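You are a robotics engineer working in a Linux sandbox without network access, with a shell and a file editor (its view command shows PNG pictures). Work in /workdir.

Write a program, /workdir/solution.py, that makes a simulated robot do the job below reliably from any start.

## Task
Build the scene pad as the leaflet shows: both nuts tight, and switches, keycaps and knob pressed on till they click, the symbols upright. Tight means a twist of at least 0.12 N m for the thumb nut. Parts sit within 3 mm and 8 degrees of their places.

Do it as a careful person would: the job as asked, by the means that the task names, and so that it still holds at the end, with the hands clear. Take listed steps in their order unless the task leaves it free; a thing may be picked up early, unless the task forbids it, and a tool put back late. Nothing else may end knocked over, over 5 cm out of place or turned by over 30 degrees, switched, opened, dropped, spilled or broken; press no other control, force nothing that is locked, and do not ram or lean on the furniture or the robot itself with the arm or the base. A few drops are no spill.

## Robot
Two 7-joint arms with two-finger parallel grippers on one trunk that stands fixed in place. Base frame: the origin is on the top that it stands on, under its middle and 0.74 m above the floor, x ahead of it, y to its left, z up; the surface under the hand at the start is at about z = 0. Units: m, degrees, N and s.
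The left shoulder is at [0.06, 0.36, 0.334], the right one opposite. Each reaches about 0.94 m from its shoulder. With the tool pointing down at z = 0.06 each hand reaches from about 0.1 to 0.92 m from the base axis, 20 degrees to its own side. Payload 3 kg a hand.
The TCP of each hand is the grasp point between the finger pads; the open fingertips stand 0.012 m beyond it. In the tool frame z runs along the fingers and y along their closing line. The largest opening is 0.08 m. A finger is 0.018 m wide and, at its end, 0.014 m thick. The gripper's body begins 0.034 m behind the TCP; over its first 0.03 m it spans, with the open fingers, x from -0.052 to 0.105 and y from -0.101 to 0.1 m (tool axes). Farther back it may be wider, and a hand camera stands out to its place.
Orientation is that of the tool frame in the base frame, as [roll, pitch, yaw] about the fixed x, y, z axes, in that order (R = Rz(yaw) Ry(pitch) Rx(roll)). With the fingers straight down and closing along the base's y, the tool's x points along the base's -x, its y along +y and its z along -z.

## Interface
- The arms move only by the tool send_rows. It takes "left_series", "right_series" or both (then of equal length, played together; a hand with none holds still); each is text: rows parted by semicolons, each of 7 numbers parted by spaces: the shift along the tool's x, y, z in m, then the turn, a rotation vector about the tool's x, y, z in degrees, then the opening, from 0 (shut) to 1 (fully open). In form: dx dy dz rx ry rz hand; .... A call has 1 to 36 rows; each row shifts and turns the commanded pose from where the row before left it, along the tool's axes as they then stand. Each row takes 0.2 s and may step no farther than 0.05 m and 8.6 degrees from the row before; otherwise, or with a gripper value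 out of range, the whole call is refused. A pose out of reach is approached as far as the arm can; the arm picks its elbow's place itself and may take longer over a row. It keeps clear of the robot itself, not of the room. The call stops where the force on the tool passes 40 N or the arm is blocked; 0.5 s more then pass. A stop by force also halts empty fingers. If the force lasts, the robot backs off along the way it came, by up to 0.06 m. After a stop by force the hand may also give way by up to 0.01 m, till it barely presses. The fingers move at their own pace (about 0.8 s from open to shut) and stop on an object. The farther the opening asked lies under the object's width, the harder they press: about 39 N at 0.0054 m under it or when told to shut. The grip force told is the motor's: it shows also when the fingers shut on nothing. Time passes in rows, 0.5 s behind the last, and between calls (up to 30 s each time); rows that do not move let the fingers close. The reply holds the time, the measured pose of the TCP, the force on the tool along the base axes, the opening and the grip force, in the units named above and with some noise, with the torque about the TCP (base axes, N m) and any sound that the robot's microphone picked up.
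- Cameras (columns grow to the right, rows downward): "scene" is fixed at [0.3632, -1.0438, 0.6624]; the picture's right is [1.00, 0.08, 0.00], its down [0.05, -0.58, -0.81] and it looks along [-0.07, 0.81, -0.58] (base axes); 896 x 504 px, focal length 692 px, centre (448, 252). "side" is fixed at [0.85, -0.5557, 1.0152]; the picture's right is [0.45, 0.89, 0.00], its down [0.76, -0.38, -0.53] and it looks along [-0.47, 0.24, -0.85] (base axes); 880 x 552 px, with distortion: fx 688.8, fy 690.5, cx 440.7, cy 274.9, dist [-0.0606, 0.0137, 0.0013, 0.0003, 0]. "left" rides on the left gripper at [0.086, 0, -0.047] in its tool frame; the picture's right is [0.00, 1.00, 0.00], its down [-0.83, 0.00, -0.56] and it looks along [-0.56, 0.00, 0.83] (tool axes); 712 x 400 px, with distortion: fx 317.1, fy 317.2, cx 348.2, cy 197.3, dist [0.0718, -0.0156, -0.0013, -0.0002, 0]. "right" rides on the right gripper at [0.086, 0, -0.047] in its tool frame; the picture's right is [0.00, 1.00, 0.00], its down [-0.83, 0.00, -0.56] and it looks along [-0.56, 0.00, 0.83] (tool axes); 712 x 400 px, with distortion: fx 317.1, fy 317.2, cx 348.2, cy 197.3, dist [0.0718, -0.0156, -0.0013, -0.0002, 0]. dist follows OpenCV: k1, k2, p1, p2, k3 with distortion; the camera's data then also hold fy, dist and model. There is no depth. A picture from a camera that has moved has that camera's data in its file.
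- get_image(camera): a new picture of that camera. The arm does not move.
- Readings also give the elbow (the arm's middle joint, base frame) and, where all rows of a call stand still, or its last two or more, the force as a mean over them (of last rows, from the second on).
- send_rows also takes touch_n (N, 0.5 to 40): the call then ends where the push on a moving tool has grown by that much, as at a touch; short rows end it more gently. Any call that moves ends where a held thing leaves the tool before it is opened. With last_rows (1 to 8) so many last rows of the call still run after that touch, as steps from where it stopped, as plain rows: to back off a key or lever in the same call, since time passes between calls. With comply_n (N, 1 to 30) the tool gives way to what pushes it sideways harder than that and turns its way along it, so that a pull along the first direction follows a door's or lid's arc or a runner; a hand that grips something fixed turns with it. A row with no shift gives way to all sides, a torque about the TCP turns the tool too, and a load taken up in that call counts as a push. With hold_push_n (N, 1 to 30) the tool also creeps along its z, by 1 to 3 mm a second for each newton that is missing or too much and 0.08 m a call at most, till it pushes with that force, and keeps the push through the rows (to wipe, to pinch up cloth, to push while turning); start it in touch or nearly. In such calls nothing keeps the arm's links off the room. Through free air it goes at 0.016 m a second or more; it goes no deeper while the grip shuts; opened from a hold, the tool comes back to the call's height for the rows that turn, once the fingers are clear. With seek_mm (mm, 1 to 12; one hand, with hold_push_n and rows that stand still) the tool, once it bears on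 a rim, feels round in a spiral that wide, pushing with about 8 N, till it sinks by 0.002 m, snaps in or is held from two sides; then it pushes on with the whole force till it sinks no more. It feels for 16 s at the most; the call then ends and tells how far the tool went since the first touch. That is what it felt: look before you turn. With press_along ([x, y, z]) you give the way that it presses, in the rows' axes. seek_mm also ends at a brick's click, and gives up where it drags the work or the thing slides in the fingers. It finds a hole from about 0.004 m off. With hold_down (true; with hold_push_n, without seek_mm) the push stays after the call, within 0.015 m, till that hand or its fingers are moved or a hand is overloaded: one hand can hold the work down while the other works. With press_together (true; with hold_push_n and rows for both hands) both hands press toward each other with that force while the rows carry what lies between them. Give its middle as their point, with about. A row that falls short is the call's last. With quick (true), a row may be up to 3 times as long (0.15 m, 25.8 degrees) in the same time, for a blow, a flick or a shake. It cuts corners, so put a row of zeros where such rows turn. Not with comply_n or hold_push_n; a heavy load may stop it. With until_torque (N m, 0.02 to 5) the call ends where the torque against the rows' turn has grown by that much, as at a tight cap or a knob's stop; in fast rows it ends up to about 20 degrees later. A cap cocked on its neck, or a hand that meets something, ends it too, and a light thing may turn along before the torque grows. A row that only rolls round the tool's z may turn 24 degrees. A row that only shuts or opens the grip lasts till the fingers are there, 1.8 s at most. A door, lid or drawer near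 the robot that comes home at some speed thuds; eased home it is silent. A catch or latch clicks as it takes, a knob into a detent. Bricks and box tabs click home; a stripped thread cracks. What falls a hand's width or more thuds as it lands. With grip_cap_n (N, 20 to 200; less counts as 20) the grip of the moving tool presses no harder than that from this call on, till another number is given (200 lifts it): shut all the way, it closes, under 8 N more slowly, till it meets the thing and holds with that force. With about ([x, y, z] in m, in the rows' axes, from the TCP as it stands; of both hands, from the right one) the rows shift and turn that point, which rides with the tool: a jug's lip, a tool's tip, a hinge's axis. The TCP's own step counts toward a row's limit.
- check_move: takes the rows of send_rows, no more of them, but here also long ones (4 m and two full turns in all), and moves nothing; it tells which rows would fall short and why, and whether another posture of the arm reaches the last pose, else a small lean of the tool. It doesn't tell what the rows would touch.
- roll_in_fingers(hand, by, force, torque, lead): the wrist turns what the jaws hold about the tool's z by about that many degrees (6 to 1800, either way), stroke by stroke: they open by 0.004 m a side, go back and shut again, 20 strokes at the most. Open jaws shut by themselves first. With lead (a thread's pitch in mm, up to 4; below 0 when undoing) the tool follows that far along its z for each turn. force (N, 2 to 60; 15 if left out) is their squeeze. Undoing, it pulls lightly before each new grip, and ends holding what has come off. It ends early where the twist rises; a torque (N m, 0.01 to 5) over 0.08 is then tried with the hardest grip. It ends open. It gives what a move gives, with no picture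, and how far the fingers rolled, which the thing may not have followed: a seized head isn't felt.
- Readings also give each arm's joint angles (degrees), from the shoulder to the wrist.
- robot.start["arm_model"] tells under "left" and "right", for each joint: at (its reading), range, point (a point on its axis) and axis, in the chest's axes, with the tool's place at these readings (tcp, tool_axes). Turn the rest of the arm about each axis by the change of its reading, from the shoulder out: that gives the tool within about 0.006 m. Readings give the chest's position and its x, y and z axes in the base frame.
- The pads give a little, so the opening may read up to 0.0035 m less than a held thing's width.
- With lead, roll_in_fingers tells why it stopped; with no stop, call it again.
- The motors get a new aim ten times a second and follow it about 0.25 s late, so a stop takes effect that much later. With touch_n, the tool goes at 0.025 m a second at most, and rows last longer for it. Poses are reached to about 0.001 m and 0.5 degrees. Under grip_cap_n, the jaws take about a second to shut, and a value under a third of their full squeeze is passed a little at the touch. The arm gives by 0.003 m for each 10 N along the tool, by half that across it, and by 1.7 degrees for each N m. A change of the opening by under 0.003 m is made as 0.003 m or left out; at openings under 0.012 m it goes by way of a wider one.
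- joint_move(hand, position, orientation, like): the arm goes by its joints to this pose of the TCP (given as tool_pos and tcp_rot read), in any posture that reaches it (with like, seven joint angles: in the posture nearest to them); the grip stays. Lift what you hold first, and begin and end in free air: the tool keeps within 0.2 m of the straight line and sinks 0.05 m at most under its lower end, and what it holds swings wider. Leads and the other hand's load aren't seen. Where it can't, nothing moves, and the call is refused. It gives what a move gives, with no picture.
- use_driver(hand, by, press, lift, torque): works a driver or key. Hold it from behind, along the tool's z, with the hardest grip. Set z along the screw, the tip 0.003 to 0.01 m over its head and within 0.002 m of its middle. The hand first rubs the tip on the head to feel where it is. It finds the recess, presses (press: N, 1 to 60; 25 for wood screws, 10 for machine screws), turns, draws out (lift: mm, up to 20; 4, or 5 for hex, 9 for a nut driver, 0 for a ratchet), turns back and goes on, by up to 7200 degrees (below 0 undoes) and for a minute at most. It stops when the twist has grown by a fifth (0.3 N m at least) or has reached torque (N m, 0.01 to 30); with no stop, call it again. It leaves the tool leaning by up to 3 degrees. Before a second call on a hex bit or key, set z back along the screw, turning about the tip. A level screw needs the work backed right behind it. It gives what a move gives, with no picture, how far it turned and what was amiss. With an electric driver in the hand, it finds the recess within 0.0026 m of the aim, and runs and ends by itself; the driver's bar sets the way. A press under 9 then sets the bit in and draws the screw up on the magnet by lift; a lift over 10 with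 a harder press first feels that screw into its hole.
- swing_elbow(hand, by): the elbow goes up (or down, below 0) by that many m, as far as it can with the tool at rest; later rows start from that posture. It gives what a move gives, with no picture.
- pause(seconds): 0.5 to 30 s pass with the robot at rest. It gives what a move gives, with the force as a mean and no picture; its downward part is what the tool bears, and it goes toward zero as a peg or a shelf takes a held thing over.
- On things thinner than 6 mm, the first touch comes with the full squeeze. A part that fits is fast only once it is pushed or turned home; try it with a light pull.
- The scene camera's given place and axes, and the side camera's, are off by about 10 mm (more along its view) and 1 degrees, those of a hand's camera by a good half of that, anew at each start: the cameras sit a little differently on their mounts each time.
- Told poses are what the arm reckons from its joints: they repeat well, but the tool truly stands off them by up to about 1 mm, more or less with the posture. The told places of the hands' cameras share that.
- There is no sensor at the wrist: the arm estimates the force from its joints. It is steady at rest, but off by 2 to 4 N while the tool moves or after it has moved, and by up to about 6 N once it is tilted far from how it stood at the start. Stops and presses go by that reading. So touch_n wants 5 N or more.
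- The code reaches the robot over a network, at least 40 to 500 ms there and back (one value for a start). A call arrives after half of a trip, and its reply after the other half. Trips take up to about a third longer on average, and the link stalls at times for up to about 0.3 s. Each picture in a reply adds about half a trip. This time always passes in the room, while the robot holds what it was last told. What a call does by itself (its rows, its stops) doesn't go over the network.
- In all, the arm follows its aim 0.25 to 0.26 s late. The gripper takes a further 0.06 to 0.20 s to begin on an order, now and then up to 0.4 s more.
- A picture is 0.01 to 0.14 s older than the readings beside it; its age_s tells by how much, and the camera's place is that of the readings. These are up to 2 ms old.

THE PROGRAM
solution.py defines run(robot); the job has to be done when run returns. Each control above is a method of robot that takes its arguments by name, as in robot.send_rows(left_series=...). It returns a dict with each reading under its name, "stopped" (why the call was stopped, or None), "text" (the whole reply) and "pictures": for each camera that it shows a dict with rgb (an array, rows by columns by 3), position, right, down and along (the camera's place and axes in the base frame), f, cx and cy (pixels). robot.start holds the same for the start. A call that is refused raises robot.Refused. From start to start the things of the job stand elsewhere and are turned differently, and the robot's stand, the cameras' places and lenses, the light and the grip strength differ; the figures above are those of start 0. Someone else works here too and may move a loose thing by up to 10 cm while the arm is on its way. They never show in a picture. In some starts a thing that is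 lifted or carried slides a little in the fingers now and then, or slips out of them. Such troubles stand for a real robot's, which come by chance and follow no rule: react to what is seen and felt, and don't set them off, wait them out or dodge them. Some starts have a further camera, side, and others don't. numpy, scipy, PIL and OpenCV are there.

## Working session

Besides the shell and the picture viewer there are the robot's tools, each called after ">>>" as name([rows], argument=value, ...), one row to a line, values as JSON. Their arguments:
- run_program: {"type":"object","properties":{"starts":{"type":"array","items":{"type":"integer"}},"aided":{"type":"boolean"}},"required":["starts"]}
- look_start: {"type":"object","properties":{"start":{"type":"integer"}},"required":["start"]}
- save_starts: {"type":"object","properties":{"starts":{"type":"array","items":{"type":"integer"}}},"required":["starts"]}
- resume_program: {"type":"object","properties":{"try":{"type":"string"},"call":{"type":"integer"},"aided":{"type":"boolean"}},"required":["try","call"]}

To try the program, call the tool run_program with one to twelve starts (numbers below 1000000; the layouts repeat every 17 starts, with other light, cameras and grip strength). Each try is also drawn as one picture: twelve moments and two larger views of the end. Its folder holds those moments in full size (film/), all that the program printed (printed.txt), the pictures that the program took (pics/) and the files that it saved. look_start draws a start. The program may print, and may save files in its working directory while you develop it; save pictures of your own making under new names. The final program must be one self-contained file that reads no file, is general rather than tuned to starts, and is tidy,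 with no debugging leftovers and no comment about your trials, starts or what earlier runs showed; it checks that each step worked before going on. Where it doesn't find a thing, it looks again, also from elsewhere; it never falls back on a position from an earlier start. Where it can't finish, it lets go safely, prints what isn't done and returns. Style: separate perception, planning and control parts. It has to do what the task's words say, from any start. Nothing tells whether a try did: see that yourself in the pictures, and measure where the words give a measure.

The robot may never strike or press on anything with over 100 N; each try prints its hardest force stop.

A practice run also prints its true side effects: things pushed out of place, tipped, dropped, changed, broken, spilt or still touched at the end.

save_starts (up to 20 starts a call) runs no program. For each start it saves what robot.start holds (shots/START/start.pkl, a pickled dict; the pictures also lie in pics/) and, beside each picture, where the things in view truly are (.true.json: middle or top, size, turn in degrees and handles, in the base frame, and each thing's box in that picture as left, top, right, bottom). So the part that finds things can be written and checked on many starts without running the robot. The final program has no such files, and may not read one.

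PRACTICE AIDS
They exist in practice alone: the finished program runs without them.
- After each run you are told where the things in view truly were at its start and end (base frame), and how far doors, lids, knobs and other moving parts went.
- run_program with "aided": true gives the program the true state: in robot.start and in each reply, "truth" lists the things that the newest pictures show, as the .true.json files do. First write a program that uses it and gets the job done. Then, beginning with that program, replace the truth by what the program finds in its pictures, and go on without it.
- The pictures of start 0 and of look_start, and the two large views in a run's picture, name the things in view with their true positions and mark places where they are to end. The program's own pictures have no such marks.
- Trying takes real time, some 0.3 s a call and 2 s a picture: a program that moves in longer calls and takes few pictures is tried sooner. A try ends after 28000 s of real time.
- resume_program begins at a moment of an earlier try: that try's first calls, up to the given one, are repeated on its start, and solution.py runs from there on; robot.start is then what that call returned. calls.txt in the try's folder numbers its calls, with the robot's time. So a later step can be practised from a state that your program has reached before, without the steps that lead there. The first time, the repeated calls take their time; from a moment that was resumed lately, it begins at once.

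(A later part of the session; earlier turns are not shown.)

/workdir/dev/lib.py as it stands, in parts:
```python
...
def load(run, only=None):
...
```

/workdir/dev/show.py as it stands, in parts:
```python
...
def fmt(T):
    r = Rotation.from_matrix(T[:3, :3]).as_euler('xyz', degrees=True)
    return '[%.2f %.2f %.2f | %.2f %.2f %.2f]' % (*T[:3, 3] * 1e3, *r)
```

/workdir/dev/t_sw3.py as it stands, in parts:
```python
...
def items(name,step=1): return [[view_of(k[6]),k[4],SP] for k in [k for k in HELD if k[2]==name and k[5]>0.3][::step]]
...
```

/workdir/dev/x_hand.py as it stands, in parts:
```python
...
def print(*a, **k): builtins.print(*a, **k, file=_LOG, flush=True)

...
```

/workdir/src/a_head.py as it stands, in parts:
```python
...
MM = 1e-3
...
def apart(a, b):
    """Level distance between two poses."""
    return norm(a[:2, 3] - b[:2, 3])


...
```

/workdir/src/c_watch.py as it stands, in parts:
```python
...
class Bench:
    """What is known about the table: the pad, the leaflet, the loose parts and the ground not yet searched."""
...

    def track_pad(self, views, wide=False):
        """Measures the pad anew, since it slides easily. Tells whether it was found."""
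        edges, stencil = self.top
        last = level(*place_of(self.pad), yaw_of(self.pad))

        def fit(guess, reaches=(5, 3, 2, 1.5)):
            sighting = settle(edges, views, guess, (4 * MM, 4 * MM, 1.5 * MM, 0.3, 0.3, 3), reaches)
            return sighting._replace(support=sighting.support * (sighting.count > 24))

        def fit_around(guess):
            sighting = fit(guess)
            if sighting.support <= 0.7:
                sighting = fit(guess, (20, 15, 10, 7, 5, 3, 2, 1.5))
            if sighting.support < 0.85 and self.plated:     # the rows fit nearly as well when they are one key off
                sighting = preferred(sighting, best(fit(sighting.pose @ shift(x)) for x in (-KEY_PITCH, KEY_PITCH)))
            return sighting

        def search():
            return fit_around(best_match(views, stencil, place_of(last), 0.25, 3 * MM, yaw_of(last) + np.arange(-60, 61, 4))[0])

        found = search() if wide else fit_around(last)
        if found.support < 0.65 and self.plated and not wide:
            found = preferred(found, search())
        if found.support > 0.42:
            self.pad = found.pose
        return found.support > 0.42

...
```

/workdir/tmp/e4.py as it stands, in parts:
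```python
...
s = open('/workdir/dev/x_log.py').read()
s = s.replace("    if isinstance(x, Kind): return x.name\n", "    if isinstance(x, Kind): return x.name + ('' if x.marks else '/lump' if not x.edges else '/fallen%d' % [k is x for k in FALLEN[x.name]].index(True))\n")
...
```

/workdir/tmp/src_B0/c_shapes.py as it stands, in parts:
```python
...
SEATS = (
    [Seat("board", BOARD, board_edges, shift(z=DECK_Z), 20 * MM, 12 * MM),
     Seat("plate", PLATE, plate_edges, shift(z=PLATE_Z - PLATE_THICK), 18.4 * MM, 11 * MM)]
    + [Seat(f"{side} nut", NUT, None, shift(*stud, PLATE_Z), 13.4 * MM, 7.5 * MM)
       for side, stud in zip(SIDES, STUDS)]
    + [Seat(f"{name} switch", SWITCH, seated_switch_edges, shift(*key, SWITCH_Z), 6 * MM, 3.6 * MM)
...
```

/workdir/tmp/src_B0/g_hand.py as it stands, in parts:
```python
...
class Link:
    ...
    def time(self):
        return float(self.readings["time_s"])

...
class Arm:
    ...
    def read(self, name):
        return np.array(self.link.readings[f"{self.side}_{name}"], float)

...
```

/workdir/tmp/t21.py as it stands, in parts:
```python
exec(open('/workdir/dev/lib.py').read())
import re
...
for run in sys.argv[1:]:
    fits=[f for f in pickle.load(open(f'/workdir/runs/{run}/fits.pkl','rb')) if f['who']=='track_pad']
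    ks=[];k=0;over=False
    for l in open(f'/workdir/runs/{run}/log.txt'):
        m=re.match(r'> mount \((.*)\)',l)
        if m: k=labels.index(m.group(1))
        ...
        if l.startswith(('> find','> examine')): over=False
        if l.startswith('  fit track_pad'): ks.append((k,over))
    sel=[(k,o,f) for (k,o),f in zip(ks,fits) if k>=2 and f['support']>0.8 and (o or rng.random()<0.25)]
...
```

```bash
cd /workdir; cat > tmp/t22.py <<'EOF'
exec(open('/workdir/dev/lib.py').read())
import re
labels=[s.label for s in SEATS]
tot={}
for run in sys.argv[1:]:
    try: fits=[f for f in pickle.load(open(f'/workdir/runs/{run}/fits.pkl','rb')) if f['who']=='track_pad']
    except Exception: continue
    ks=[];k=0
    for l in open(f'/workdir/runs/{run}/log.txt'):
        m=re.match(r'> mount \((.*)\)',l)
        if m: k=labels.index(m.group(1))
        if l.startswith('  fit track_pad'): ks.append(k)
    if len(ks)!=len(fits): continue
    sel=[(k,f) for k,f in zip(ks,fits) if k>=2 and 0.5<f['support']]
    V=load(run,{v for k,f in sel for v in f['views']})
    for k,f in sel:
        views=[V[n] for n in f['views']]
        b=Bench(np.eye(4),f['guess']); b.mounted=SEATS[:k]
        t=time.process_time(); ok=b.track_pad(views); t=time.process_time()-t
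        good=apart(b.pad,f['pose'])<2.5*MM
        tot.setdefault('right' if ok and good else 'WRONG' if ok else 'lost',[]).append(t)
        if ok and not good: print(run,k,f['views'],'%.2f'%f['support'],fmt(inv(f['pose'])@b.pad))
for k,v in sorted(tot.items()): print(k,len(v),'%.2fs'%np.mean(v))
EOF
(timeout 550 python tmp/t22.py 052_start102 052_start105 052_start106 052_start108 052_start110 052_start118 > tmp/o1.txt 2>&1 &
timeout 550 python tmp/t22.py 052_start111 052_start112 052_start115 052_start116 052_start117 > tmp/o2.txt 2>&1; wait); cat tmp/o1.txt tmp/o2.txt
```

```text
lost 3 0.54s
right 389 0.10s
lost 1 0.52s
right 339 0.09s
```

```bash
cd /workdir; for r in runs/052_*; do echo "== $r"; grep -h "ENTERED knob\|passed its limit" $r/log.txt | cut -c1-330; done; for r in runs/052_*; do echo -n "$r "; awk '/^> insert/{name=$3" "$4; n=0; f=1} f&&/^< touch/{n++} /ENTERED|SETBACK in insert/{if(f&&n>1)printf "%s:%d  ", name, n; f=0}' $r/log.txt; echo; done
```

```text
== runs/052_start102
  ENTERED knob left 186 over 4.77 table -0.29 seat-held in tool [ 1.64 -0.49  3.41] pad z 1.02
== runs/052_start104
== runs/052_start105
  ENTERED knob left 184 over 1.03 table 0.14 seat-held in tool [ 1.13 -0.76 -0.06] pad z 1.09
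== runs/052_start106
  ENTERED knob left 212 over 5.57 table 0.30 seat-held in tool [0.58 0.48 4.48] pad z 1.31
== runs/052_start108
  ENTERED knob left 242 over 0.87 table 0.37 seat-held in tool [ 1.52  0.04 -0.38] pad z 1.34
== runs/052_start110
  ENTERED knob right 199 over 0.66 table -0.20 seat-held in tool [1.38 0.33 1.53] pad z -1.05
== runs/052_start111
   #208 470.3 l roll_in_fingers {'by': 450, 'lead': 0.8, 'torque': 0.2, 'force': 40} [240.1, 70.4, 37.8] [-179.9, -0.3, -8.7] q [8, 19, 36, 158, -63, 12, -84]  F [-2.1, 0.4, 0.6] Mz -0.04 gap 16.3 stopped: the force on the tool passed its limit at 40 N (the readings are from after the stop); the commanded pose is now the measure
< screw (0.0000, the force on the tool passed its limit at 40 N (the readings) 0.0s
  ENTERED knob left 297 over 1.33 table -0.14 seat-held in tool [ 1.5  -0.16 -0.1 ] pad z 1.25
== runs/052_start112
   #246 645.9 l roll_in_fingers {'by': 450, 'lead': 0.8, 'torque': 0.2, 'force': 40} [238.0, -70.5, 39.9] [-179.8, 0.0, -0.2] q [23, 30, 37, 139, -47, 24, -79]  F [-1.5, 2.2, -0.1] Mz 0.00 gap 16.6 stopped: the force on the tool passed its limit at 40 N (the readings are from after the stop); the commanded pose is now the measur
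< screw (0.0000, the force on the tool passed its limit at 40 N (the readings) 0.0s
  ENTERED knob left 192 over 0.96 table 0.60 seat-held in tool [ 1.51  0.88 -0.26] pad z 1.71
== runs/052_start115
  ENTERED knob left 199 over 0.92 table -0.42 seat-held in tool [ 1.39  0.4  -0.49] pad z 0.91
== runs/052_start116
   #1001 1876.0 l 3 rows  [299.2, -132.8, 49.7] [179.1, 0.2, 83.2] q [59, 29, 5, 127, -7, 24, -27]  F [-1.9, 1.7, 5.8] Mz 0.12 gap 0.2 heard: snap / stopped in row 2 (left hand): the force on the tool passed its limit at 40 N (the readings are from after the stop); the commanded pose is now the measured one
  ENTERED knob left 274 over 1.30 table -0.08 seat-held in tool [ 1.46 -0.07 -0.02] pad z 1.10
== runs/052_start117
   #430 974.4 r 21 rows {'touch_n': 5} [265.1, -116.6, 12.4] [-180.0, -0.1, -94.5] q [50, 18, -2, 166, -10, -4, -28]  F [0.0, 0.8, 0.9] Mz -0.07 gap 28.0 stopped in row 18 (right hand): the force on the tool passed its limit at 40 N (the readings are from after the stop); the commanded pose is now the measured one
  ENTERED knob right 192 over 4.42 table -0.12 seat-held in tool [ 1.58 -1.2   4.44] pad z -0.16
== runs/052_start118
  ENTERED knob left 219 over 1.58 table -0.12 seat-held in tool [ 1.33 -0.11 -0.23] pad z 1.46
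runs/052_start102 (right nut,:3  
runs/052_start104 (right nut,:19  (right nut,:19  (right nut,:19  (right nut,:19  (right nut,:19  
runs/052_start105 
runs/052_start106 (board, [0.00:2  (play switch,:3  
runs/052_start108 
runs/052_start110 
runs/052_start111 
runs/052_start112 (right nut,:2  
runs/052_start115 (stop switch,:2  
runs/052_start116 (left nut,:7  (right nut,:3  (minus switch,:2  
runs/052_start117 (board, [-0.00:2  (plate, [0.00:2  
runs/052_start118 
```

```bash
cd /workdir; cat src/c_spot.py src/d_kin.py
```

```text
# ------------------------------------------------------------------------------------------------------
# Finding things without knowing where they are
# ------------------------------------------------------------------------------------------------------

def ramp(values, low, high):
    return np.clip((values - low) / (high - low), 0, 1).astype(np.float32)


def colour_maps(view):
    light, red, yellow = np.moveaxis(view.tints, -1, 0)
    brightest = cv2.dilate(light, np.ones((9, 9)))
    busy = cv2.blur(brightest - cv2.erode(light, np.ones((9, 9))), (15, 15))
    return {"orange": ramp(red, 0.2, 0.45) * ramp(yellow, 0.3, 0.6),
            "green": ramp(-red, 0.1, 0.3),
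            "dark": ramp(-light, 0.25, 0.55) * ramp(np.abs(red), 0.35, 0.2),
            "print": ramp(cv2.blur(brightest, (15, 15)), 0.02, 0.15) * ramp(busy, 0.2, 0.45)}


def patch(length, width, x=0.0, y=0.0, z=0.0, rim=None):
    """Points that fill a level rectangle, or only its rim; in mm."""
    points = np.stack(np.meshgrid(np.linspace(-0.5, 0.5, 41) * length, np.linspace(-0.5, 0.5, 21) * width, 0), -1)
    points = points.reshape(-1, 3)
    if rim:
        points = points[(np.abs(points[:, :2]) >= np.array([length, width]) / 2 - rim).any(1)]
    return (points + [x, y, z]) * MM


def sheet_stencil(colour, height):
    return [(colour, 1, patch(152, 52, z=height)), (colour, -1, patch(184, 80, z=height, rim=5))]


# Stencils: the colour to look for, whether it speaks for or against the thing, and where.
BASE_STENCIL = [("dark", 1, patch(170, 70, y=1, z=8, rim=6)), ("orange", 0.4, patch(150, 1, y=-34.4, z=8)),
                ("dark", -1, patch(198, 98, z=8, rim=4)), ("orange", -2, patch(150, 50, y=5, z=12))]
LEAFLET_STENCIL = (
    [("print", 0.25, patch(400, 20, y=share * LEAFLET_LEAN / MM, z=share * LEAFLET_HEIGHT / MM))
     for share in (0.1, 0.35, 0.6, 0.85)]
    + [("print", -0.4, patch(400, 20, y=-40))]
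    + [("print", -0.2, patch(20, 20, x, 0.35 * LEAFLET_LEAN / MM, 0.35 * LEAFLET_HEIGHT / MM)) for x in (-245, 245)])


def ground(middle, half, cell):
    """A square grid of points on the table."""
    steps = np.arange(-half, half, cell)
    return np.stack(np.meshgrid(steps + middle[0], steps + middle[1], 0), -1)[:, :, 0]


def best_match(views, stencil, middle, half, cell, yaws):
    """The level pose within the square at which the stencil suits the views best, and its score (about 1)."""
    grid, maps = ground(middle, half, cell), [colour_maps(view) for view in views]
    layers = []
    for colour, _, points in stencil:
        spots = grid + [0, 0, points[0, 2]]
        seen = sum(view.plan(np.ones(view.hidden.shape, np.float32), spots) for view in views)
        layers.append(sum(view.plan(own[colour], spots) for view, own in zip(views, maps)) / np.maximum(seen, 1))
    reach = int(max(norm(points[:, :2], axis=1).max() for _, _, points in stencil) / cell) + 1
    winner, best_score = None, -np.inf
    for yaw in yaws:
        score = 0
        for layer, (_, weight, points) in zip(layers, stencil):
            kernel = np.zeros((2 * reach + 1,) * 2, np.float32)
            columns, rows = np.round(apply(turn("z", yaw), points)[:, :2] / cell).astype(int).T + reach
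            np.add.at(kernel, (rows, columns), weight / len(points))
            score = score + cv2.filter2D(layer, -1, kernel, borderType=cv2.BORDER_CONSTANT)
        if score.max() > best_score:
            winner, best_score = level(*grid[np.unravel_index(score.argmax(), score.shape)], yaw), score.max()
    return winner, best_score


def stripe_redness(views, base):
    stripe = apply(base, patch(150, 5, y=-34.4, z=8.7))[None]
    return max(view.plan(view.tints[..., 1], stripe).mean() for view in views)


def fit_leaflet(views, guess):
    return sweep(leaflet_edges, views, guess, 0.045, range(-14, 15), 2.5 * MM)[0]


def find_leaflet_and_base(views):
    """Their poses from views of the whole table; None for one that isn't seen."""
    leaflet, score = best_match(views, LEAFLET_STENCIL, (0.3, 0), 0.7, 0.012, range(0, 360, 5))
    if score < 0.6:
        return None, None
    leaflet = fit_leaflet(views, leaflet)
    views, sightings = [view.without(leaflet_corners(leaflet)) for view in views], []
    for view in views:
        rough, _ = best_match([view], BASE_STENCIL, (0.25, 0), 0.5, 4 * MM, range(0, 360, 5))
        sightings += [settle(base_edges, [view], rough @ turn("z", yaw), (0.01, 0.01, 0.2 * MM, 0.01, 0.01, 4), (4, 3, 2, 1.5))
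                      for yaw in (0, 180)]
    base = max(sightings, key=lambda sighting: sighting.support * sighting.count)
    front = max((base.pose, base.pose @ turn("z", 180)), key=partial(stripe_redness, views))
    return leaflet, front if base.support > 0.5 and stripe_redness(views, front) > 0.15 else None


def camera_fix_and_base(views, guess):
    """The correction of the camera's told pose, and the base's pose, on which all the views agree; or None."""
    fit = adjust(base_edges, views, lambda view, x: inv(view.told @ twist(x[:6])) @ guess @ twist(x[6:]),
                 [6 * MM] * 3 + [0.6] * 3 + [0.01, 0.01, MM, 0.1, 0.1, 3], (30, 25, 20, 15, 10, 8, 5, 3, 2, 2))
    if len(views) >= 4 and fit.support > 0.6:
        return twist(fit.values[:6]), guess @ twist(fit.values[6:])


Blob = namedtuple("Blob", "place name distance alone")
HUES = {"minus": -56, "plus": -113, "play": 164, "record": 30, "pause": 80}


def name_by_colour(tints):
    """What a small thing seems to be, from the tints of a patch that covers it."""
    light, red, _ = np.sort(tints, 0).T
    _, *colour = tints[np.argsort(-norm(tints[:, 1:], axis=1))[:40]].mean(0)
    hue, depth = np.degrees(np.arctan2(colour[1], colour[0])), norm(colour)
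    darkest, lightest = light[:30].mean(), light[-15:].mean()
    if depth > 0.38:
        name = min(HUES, key=lambda name: abs(wrap(HUES[name] - hue)))
        return "nut" if name == "pause" and (hue < 77 or depth < 0.88) else name
    if red[-6:].mean() > 0.17:
        return "switch"
    if darkest < -0.72 and lightest > 0.08:
        return "stop"
    return "knob" if depth < 0.15 and darkest < -0.15 else None


def blobs(view):
    """The small things on the table in this view; one that doesn't stand alone may be a piece of something larger."""
    eye, cell = place_of(view.camera), 2 * MM
    grid = ground(eye, min(1.6 * eye[2], 0.4), cell) + [0, 0, 8 * MM]
    tints = view.plan(cv2.GaussianBlur(view.tints, (0, 0), max(0.5, 0.4 * cell * view.lens[0, 0] / eye[2])), grid)
    shown = view.plan(np.ones(view.hidden.shape, np.uint8), grid)
    table = cv2.medianBlur(np.clip(128 + 100 * tints, 0, 255).astype(np.uint8), 31) / np.float32(100) - 1.275
    tints = (tints - table) * shown[..., None]
    fine, coarse = (cv2.GaussianBlur(view.tints[..., 0], (0, 0), blur) for blur in (0.7, 2))
    detail = view.plan(cv2.GaussianBlur(np.abs(fine - coarse), (0, 0), 1.5), grid)
    detail = np.maximum(detail - 1.5 * np.median(detail[shown >= shown.max()]), 0)
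    energy = cv2.GaussianBlur(norm(tints * np.float32([0.6, 1, 0.7]), axis=2), (0, 0), 1.0)
    lumps = cv2.GaussianBlur(np.minimum(energy + 4 * detail, 0.35), (0, 0), 2.8)
    peaks = (lumps == cv2.dilate(lumps, np.ones((11, 11)))) & (lumps > 0.14) & (norm(table[..., 1:], axis=2) < 0.15)
    peaks &= cv2.erode(shown, np.ones((13, 13)), borderValue=0) > 0
    spokes = np.arange(5, 15)[:, None, None] * circle(2, count=24)[:, :2] / MM
    found = []
    for row, column in zip(*np.nonzero(peaks)):
        alone = view.sample(spokes + [column, row], energy).min(0).max() < 0.75 * min(lumps[row, column], 0.2)
        right, down = np.round(np.clip(3 * (grid[row, column] - eye)[:2] / eye[2], -2, 2)).astype(int)
        name = name_by_colour(tints[max(row + down - 6, 0):row + down + 7, max(column + right - 6, 0):column + right + 7].reshape(-1, 3))
        if name:
            found.append(Blob(grid[row, column] * [1, 1, 0], name, norm(grid[row, column] - eye), alone))
    return found


def steps_across(shape, view, pose, offsets, width):
    """The colour steps across the shape's visible edges (offsets x edges x 3) as it is shifted, and their hues."""
    middle = apply(pose, (0, 0, 8 * MM))
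    slides = (view.project(middle + offsets) - view.project(middle)).reshape(-1, 1, 2)
    edges = shape(place_of(inv(pose) @ view.camera))
    shown, pixels, normals = in_picture(view, moved(inv(view.camera) @ pose, edges))
    if shown.sum() < 8:
        return np.zeros((*offsets.shape[:-1], 1, 3)), SHINY[None]
    steps = np.subtract(*(view.sample(pixels + slides + way * normals, view.smooth) for way in (-width, width)))
    return steps.reshape(*offsets.shape[:-1], -1, 3), edges.hue[shown]


def sweep(shape, views, guess, reach, yaws, cell=MM):
    """Poses within the level reach of the guess at which the shape lies best on edges: one for each yaw, best first."""
    offsets, found = ground((0, 0), reach, cell).reshape(-1, 3), []
    for pose in guess @ turn("z", np.array(yaws)):
        contrasts = np.hstack([contrast(*steps_across(shape, view, pose, offsets, 1.5)) for view in views])
        scores = np.tanh(contrasts / 25).mean(1)
        found.append((scores.max(), frame(offsets[scores.argmax()]) @ pose))
    return [pose for _, pose in sorted(found, key=lambda item: -item[0])]


def faint_fit(shape, view, guess, reach):
    """The pose, within the level reach of the guess, of a thing that mirrors what is round it.

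    Its edges are faint and of any colour, so the steps are averaged along them and count by how far they stand
    out from the steps beside them.
    """
    offsets = ground((0, 0), reach + 2 * MM, 0.4 * MM)
    steps = uniform_filter1d(steps_across(shape, view, guess, offsets, 0.9)[0], 6, axis=2)
    sizes = norm(steps - gaussian_filter(steps, (3, 3, 0, 0)), axis=-1)
    scores = (sizes / (gaussian_filter(sizes, (4, 4, 0)) + 3)).mean(-1)
    scores = (scores - np.median(scores)) * (np.abs(offsets).max(-1) <= reach)
    peak = norm(offsets - offsets.reshape(-1, 3)[scores.argmax()], axis=-1) < 0.6 * MM
    weights = np.maximum(scores[peak] - 0.6 * scores.max(), 1e-9)
    return Sighting(frame(np.average(offsets[peak], 0, weights)) @ guess, scores.max(), sizes.shape[-1])


def ribbed_fit(view, guess):
    """The pose of a knob on its side, from its ribs as they show from above. Which end is its top stays open."""
    cell = 0.3 * MM
    grid = ground(place_of(guess), 0.048, cell) + (0, 0, 0.016)
    fine, coarse = (cv2.GaussianBlur(view.tints[..., 0], (0, 0), blur) for blur in (0.5, 1.5))
    down, across = np.gradient(view.plan(fine - coarse, grid))
    grain = (across + 1j * down) ** 2
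    grain = gaussian_filter(grain / (np.abs(grain) + 0.016 ** 2), 17)
    strength = np.abs(grain)
    axis = np.exp(1j * (np.angle(grain) + np.pi) / 2)
    pixels = np.stack(np.meshgrid(*(np.arange(len(grid)),) * 2), -1)
    beyond = [view.sample(pixels + way * np.dstack([axis.real, axis.imag]) / cell, strength) for way in (-0.021, 0.021)]
    ribs = (strength - np.maximum(*beyond)) * (norm(grid - place_of(guess), axis=2) < 0.032)    # a long edge runs on
    peak = np.unravel_index(ribs.argmax(), ribs.shape)
    weights = np.maximum(strength - 0.5 * strength[peak], 0) * (norm(grid - grid[peak], axis=2) < 0.016) + 1e-9
    middle = np.average(grid.reshape(-1, 3), 0, weights.ravel())
    from_above = unit(place_of(view.camera) - middle)[2] > 0.92
    return Sighting(level(*middle[:2], 0, np.angle(axis[peak], deg=True)), 2 * ribs[peak] * from_above, 0)


def locate_knob(kind, view, guess, reach):
    """The knob's outline says little about how it lies: on its side it shows its ribs, and upside down its dark hole."""
    ribs = ribbed_fit(view, guess)
    if kind is KNOB_ON_SIDE:
        return ribs
    pose, support, count = faint_fit(kind.edges, view, guess, reach)
    middle, ring = (view.plan(view.tints[..., 0], apply(pose, [circle(diameter, z=16) for diameter in diameters]))
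                    for diameters in ((1, 2.5, 4, 5.5), (10, 12.5, 15)))
    suits = ribs.support < KNOB_ON_SIDE.sure and (np.percentile(middle, 15) > np.median(ring) - 0.4) == (kind is KNOB)
    return Sighting(pose, support * suits, count)


def recognise(kind, view, guess, spreads):
    """The pose of a part near the guess, whatever is behind it."""
    return faint_fit(knob_edges, view, guess, 3 * spreads[0]) if kind is KNOB else settle(kind.marks, [view], guess, spreads)


def locate(kind, view, guess, reach=5 * MM, yaws=(-8, 0, 8)):
    """The pose of a part that the view shows within a few millimetres and degrees of the guess."""
    if kind.name in SHEET_COLOURS:
        pose, support, count = settle(kind.edges, [view], guess, (6 * MM, 6 * MM, 5 * MM, 4, 4, 4), (16, 12, 8, 5, 3, 2, 1.5))
        return Sighting(pose, support * (tilt_of(pose) < 42), count)
    guess = level(*place_of(guess)[:2], 0, yaw_of(guess))
    if kind.name == "knob":
        return locate_knob(kind, view, guess, reach)
    starts = sweep(kind.edges, [view], guess, reach, [0] if kind is NUT else yaws)[:3]
    pose, support, count = best(settle(kind.edges, [view], start, ON_TABLE, (3, 2, 1.5)) for start in starts)
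    if kind.marks:
        support = np.sqrt(support * settle(kind.marks, [view], pose, ON_TABLE, (2, 1.5)).support)
    return Sighting(frame(place_of(pose), guess[:3, :3]) if kind is NUT else pose, support, count)


def discover(kind, view, rough):
    """The pose of a part whose place is roughly known, but not how it is turned."""
    if kind.name not in SHEET_COLOURS:
        halves = np.array_split(np.arange(0, 360 / kind.turns, 10), 1 if kind.marks else 2)
        return best(locate(kind, view, rough, 15 * MM, yaws) for yaws in halves)
    lies = ((0, 0), (0.014, 0), (0.028, 0), (0.014, 22), (0.014, -22))    # it may have fallen on the pad
    starts = [raised(rough, height) @ turn("x", roll) @ turn("z", yaw) for yaw in (0, 180) for height, roll in lies]
    return locate(kind, view, best(locate(kind, view, start) for start in starts).pose)


# ======================================================================================================
# Planning: the arms' kinematics and the room around them
# ======================================================================================================

def beads(start, end, radius, count):
    return [(*point, radius) for point in np.linspace(start, end, count)]


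SHOULDER = np.array([0.06, -0.36, 0.334])                   # of the right arm; the left is its mirror image
UPPER_ARM, FOREARM = np.array([0.0825, 0, 0.316]), np.array([-0.0825, 0, 0.384])
WRIST_OFFSET, WRIST_TO_TCP = 0.088, 0.207
MIRROR = np.diag([1.0, -1, 1, 1])

# Balls (x, y, z, radius) that fill each link, in the frame of the joint that moves it.
LINK_BALLS = [np.array(balls) for balls in (
    beads((0, 0, -0.19), (0, 0, -0.13), 0.056, 3) + beads((0, -0.02, -0.09), (0, -0.07, 0), 0.057, 3),
    beads((0, 0, 0), (0, 0.07, 0), 0.057, 3) + beads((0, 0.03, 0.07), (0, 0, 0.18), 0.057, 3),
    beads((0, 0, 0.22), (0.0825, 0.055, 0.316), 0.056, 4),
    beads((0, 0, 0), (0, -0.055, 0), 0.055, 2) + beads((-0.04, -0.03, 0.05), (-0.0825, 0, 0.11), 0.056, 2),
    beads((0, 0, -0.24), (0, 0.015, -0.19), 0.055, 2) + beads((0, 0.055, -0.15), (0, 0.09, -0.06), 0.032, 4)
    + [(0, 0.08, 0, 0.05), (0, 0.045, 0, 0.05)],
    [(0, 0, 0, 0.048), (-0.044, 0, -0.005, 0.045)] + beads((-0.088, 0, -0.035), (-0.088, 0, 0.03), 0.046, 3),
)]
HAND_BALLS = np.array(
    beads((0, -0.08, -0.055), (0, 0.08, -0.055), 0.025, 7) + beads((0, -0.075, -0.08), (0, 0.075, -0.08), 0.028, 6)
    + beads((0, -0.075, -0.125), (0, 0.075, -0.125), 0.022, 2) + beads((0, 0, -0.115), (0, 0, -0.15), 0.045, 2)
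    + beads((-0.046, -0.012, -0.051), (-0.046, 0.012, -0.051), 0.008, 2) + [(-0.034, 0, -0.066, 0.019)]
    + beads((0.094, -0.009, -0.062), (0.094, 0.009, -0.062), 0.012, 2) + [(0.06, 0, -0.08, 0.012), (0.09, 0, -0.072, 0.015)]
    + beads((0, -0.025, -0.022), (0, 0.025, -0.022), 0.014, 3) + beads((0, -0.018, 0), (0, 0.018, 0), 0.012, 3))
FINGER_BALLS = 6                                            # the last of the hand's
FOOT_BALLS = np.array(
    beads((0, 0, 0.005), (0, 0, 0.089), 0.0688, 4) + [(0, 0, 0.134, 0.0665)] + beads((-0.054, 0, 0.081), (-0.069, 0, 0.049), 0.064, 2)
    + beads((-0.003, -0.0685, 0), (-0.135, -0.046, 0), 0.0143, 8) + beads((-0.003, 0.0685, 0), (-0.135, 0.046, 0), 0.0143, 8)
) + [*SHOULDER[:2], 0, 0]
MAST_BALLS = np.array(
    beads((0, 0, 0.005), (0, 0, 0.04), 0.052, 2) + beads((0.04, 0, 0.085), (-0.11, 0, 0.085), 0.032, 6)
    + beads((-0.005, 0, 0.11), (-0.17, 0, 0.85), 0.027, 22) + [(-0.17, 0, 0.85, 0.15)])
NO_LOAD = np.zeros((0, 4))
PERCH = np.array([47.0, -20, 0, 70, 0, 152, 0])             # high over the shoulder; the camera overlooks the table
FIRST_BALL = np.cumsum([0] + [len(balls) for balls in LINK_BALLS + [HAND_BALLS]])


class Chain:
    """Forward and closed-form inverse kinematics of one arm, for many postures at once."""

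    def __init__(self, side, ranges):
        self.mirror = MIRROR if side == "left" else np.eye(4)
        self.low, self.high = np.array(ranges, float).T
        self.foot = FOOT_BALLS * np.diag(self.mirror)

    def _links(self, q):
        steps = (frame(SHOULDER) @ turn("z", q[..., 0]), turn("y", q[..., 1]), turn("z", q[..., 2]),
                 frame(UPPER_ARM) @ turn("y", q[..., 3]), frame(FOREARM) @ turn("z", q[..., 4]),
                 turn("y", q[..., 5]), shift(-WRIST_OFFSET, 0, WRIST_TO_TCP) @ turn("z", q[..., 6]))
        return list(itertools.accumulate(steps, np.matmul))

    def tool(self, q):
        return self.mirror @ self._links(np.asarray(q, float))[-1] @ self.mirror

    def balls(self, q, load=NO_LOAD):
        """The balls of the links, the hand and its load, in that order: postures x balls x 4."""
        links = self._links(np.atleast_2d(q))
        sets = LINK_BALLS + [np.r_[HAND_BALLS, load * np.diag(self.mirror)]]
        middles = np.concatenate([balls[:, :3] @ link[:, :3, :3].transpose(0, 2, 1) + link[:, None, :3, 3]
                                  for link, balls in zip(links, sets)], 1)
        radii = np.broadcast_to(np.concatenate(sets)[:, 3:], middles.shape[:2] + (1,))
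        return np.concatenate([middles, radii], 2) * np.diag(self.mirror)

    def slack(self, q):
        """Degrees to the nearest end of any joint's range."""
        return np.minimum(q - self.low, self.high - q).min(-1)

    def postures(self, pose, step=4.0):
        """All postures that reach the pose, sampled along the last joint."""
        q7 = np.tile(np.arange(self.low[6], self.high[6], step), 4)
        wrist_way, shoulder_way = np.repeat([[1, 1, -1, -1], [1, -1, 1, -1]], len(q7) // 4, axis=1)
        wrist = self.mirror @ pose @ self.mirror @ turn("z", -q7) @ shift(WRIST_OFFSET, 0, -WRIST_TO_TCP)
        back = np.einsum("nji,nj->ni", wrist[:, :3, :3], SHOULDER - wrist[:, :3, 3])
        upper, fore = norm(UPPER_ARM), norm(FOREARM)
        with np.errstate(invalid="ignore"):
            bend = np.arccos(((back ** 2).sum(1) - upper ** 2 - fore ** 2) / (2 * upper * fore))
            q4 = np.degrees(bend + np.arccos(UPPER_ARM @ FOREARM / (upper * fore)))
            wanted = -FOREARM - turn("y", -q4)[:, :3, :3] @ UPPER_ARM
            swing = np.arccos(wanted[:, 2] / np.hypot(back[:, 0], back[:, 2]))
        q6 = np.degrees(wrist_way * swing - np.arctan2(back[:, 0], back[:, 2]))
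        seen = np.einsum("nij,nj->ni", turn("y", q6)[:, :3, :3], back)
        q5 = np.degrees(np.arctan2(0, wanted[:, 0]) - np.arctan2(seen[:, 1], seen[:, 0]))
        r = wrist @ turn("y", -q6) @ turn("z", -q5) @ turn("y", -q4)
        q1 = np.degrees(np.arctan2(shoulder_way * r[:, 1, 2], shoulder_way * r[:, 0, 2]))
        q2 = np.degrees(shoulder_way * np.arccos(np.clip(r[:, 2, 2], -1, 1)))
        q3 = np.degrees(np.arctan2(shoulder_way * r[:, 2, 1], -shoulder_way * r[:, 2, 0]))
        q = np.c_[wrap(q1), q2, wrap(q3), q4, wrap(q5), wrap(q6 - 90) + 90, q7]
        return q[self.slack(q) > 0]

    def follow(self, q, pose):
        """The posture that small joint steps reach from q when the tool is led to the pose."""
        q = np.array(q, float)
        for _ in range(25):
            tools = self.tool(q + np.r_[np.zeros((1, 7)), 0.01 * np.eye(7)])
            misses = inv(tools) @ pose
            misses = np.c_[misses[:, :3, 3] / 0.004, Rotation.from_matrix(misses[:, :3, :3]).as_rotvec(degrees=True)]
            if norm(misses[0]) < 0.02:
                return q
            slope = (misses[0] - misses[1:]).T / 0.01
            for _ in range(2):
                step = slope.T @ np.linalg.solve(slope @ slope.T + 1e-3 * np.eye(6), misses[0])
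                slope = slope * np.where(step > 0, q < self.high - 3, q > self.low + 3)
            q = np.clip(q + step * min(1.0, 8 / (np.abs(step).max() + 1e-9)), self.low + 2, self.high - 2)
        return None
```

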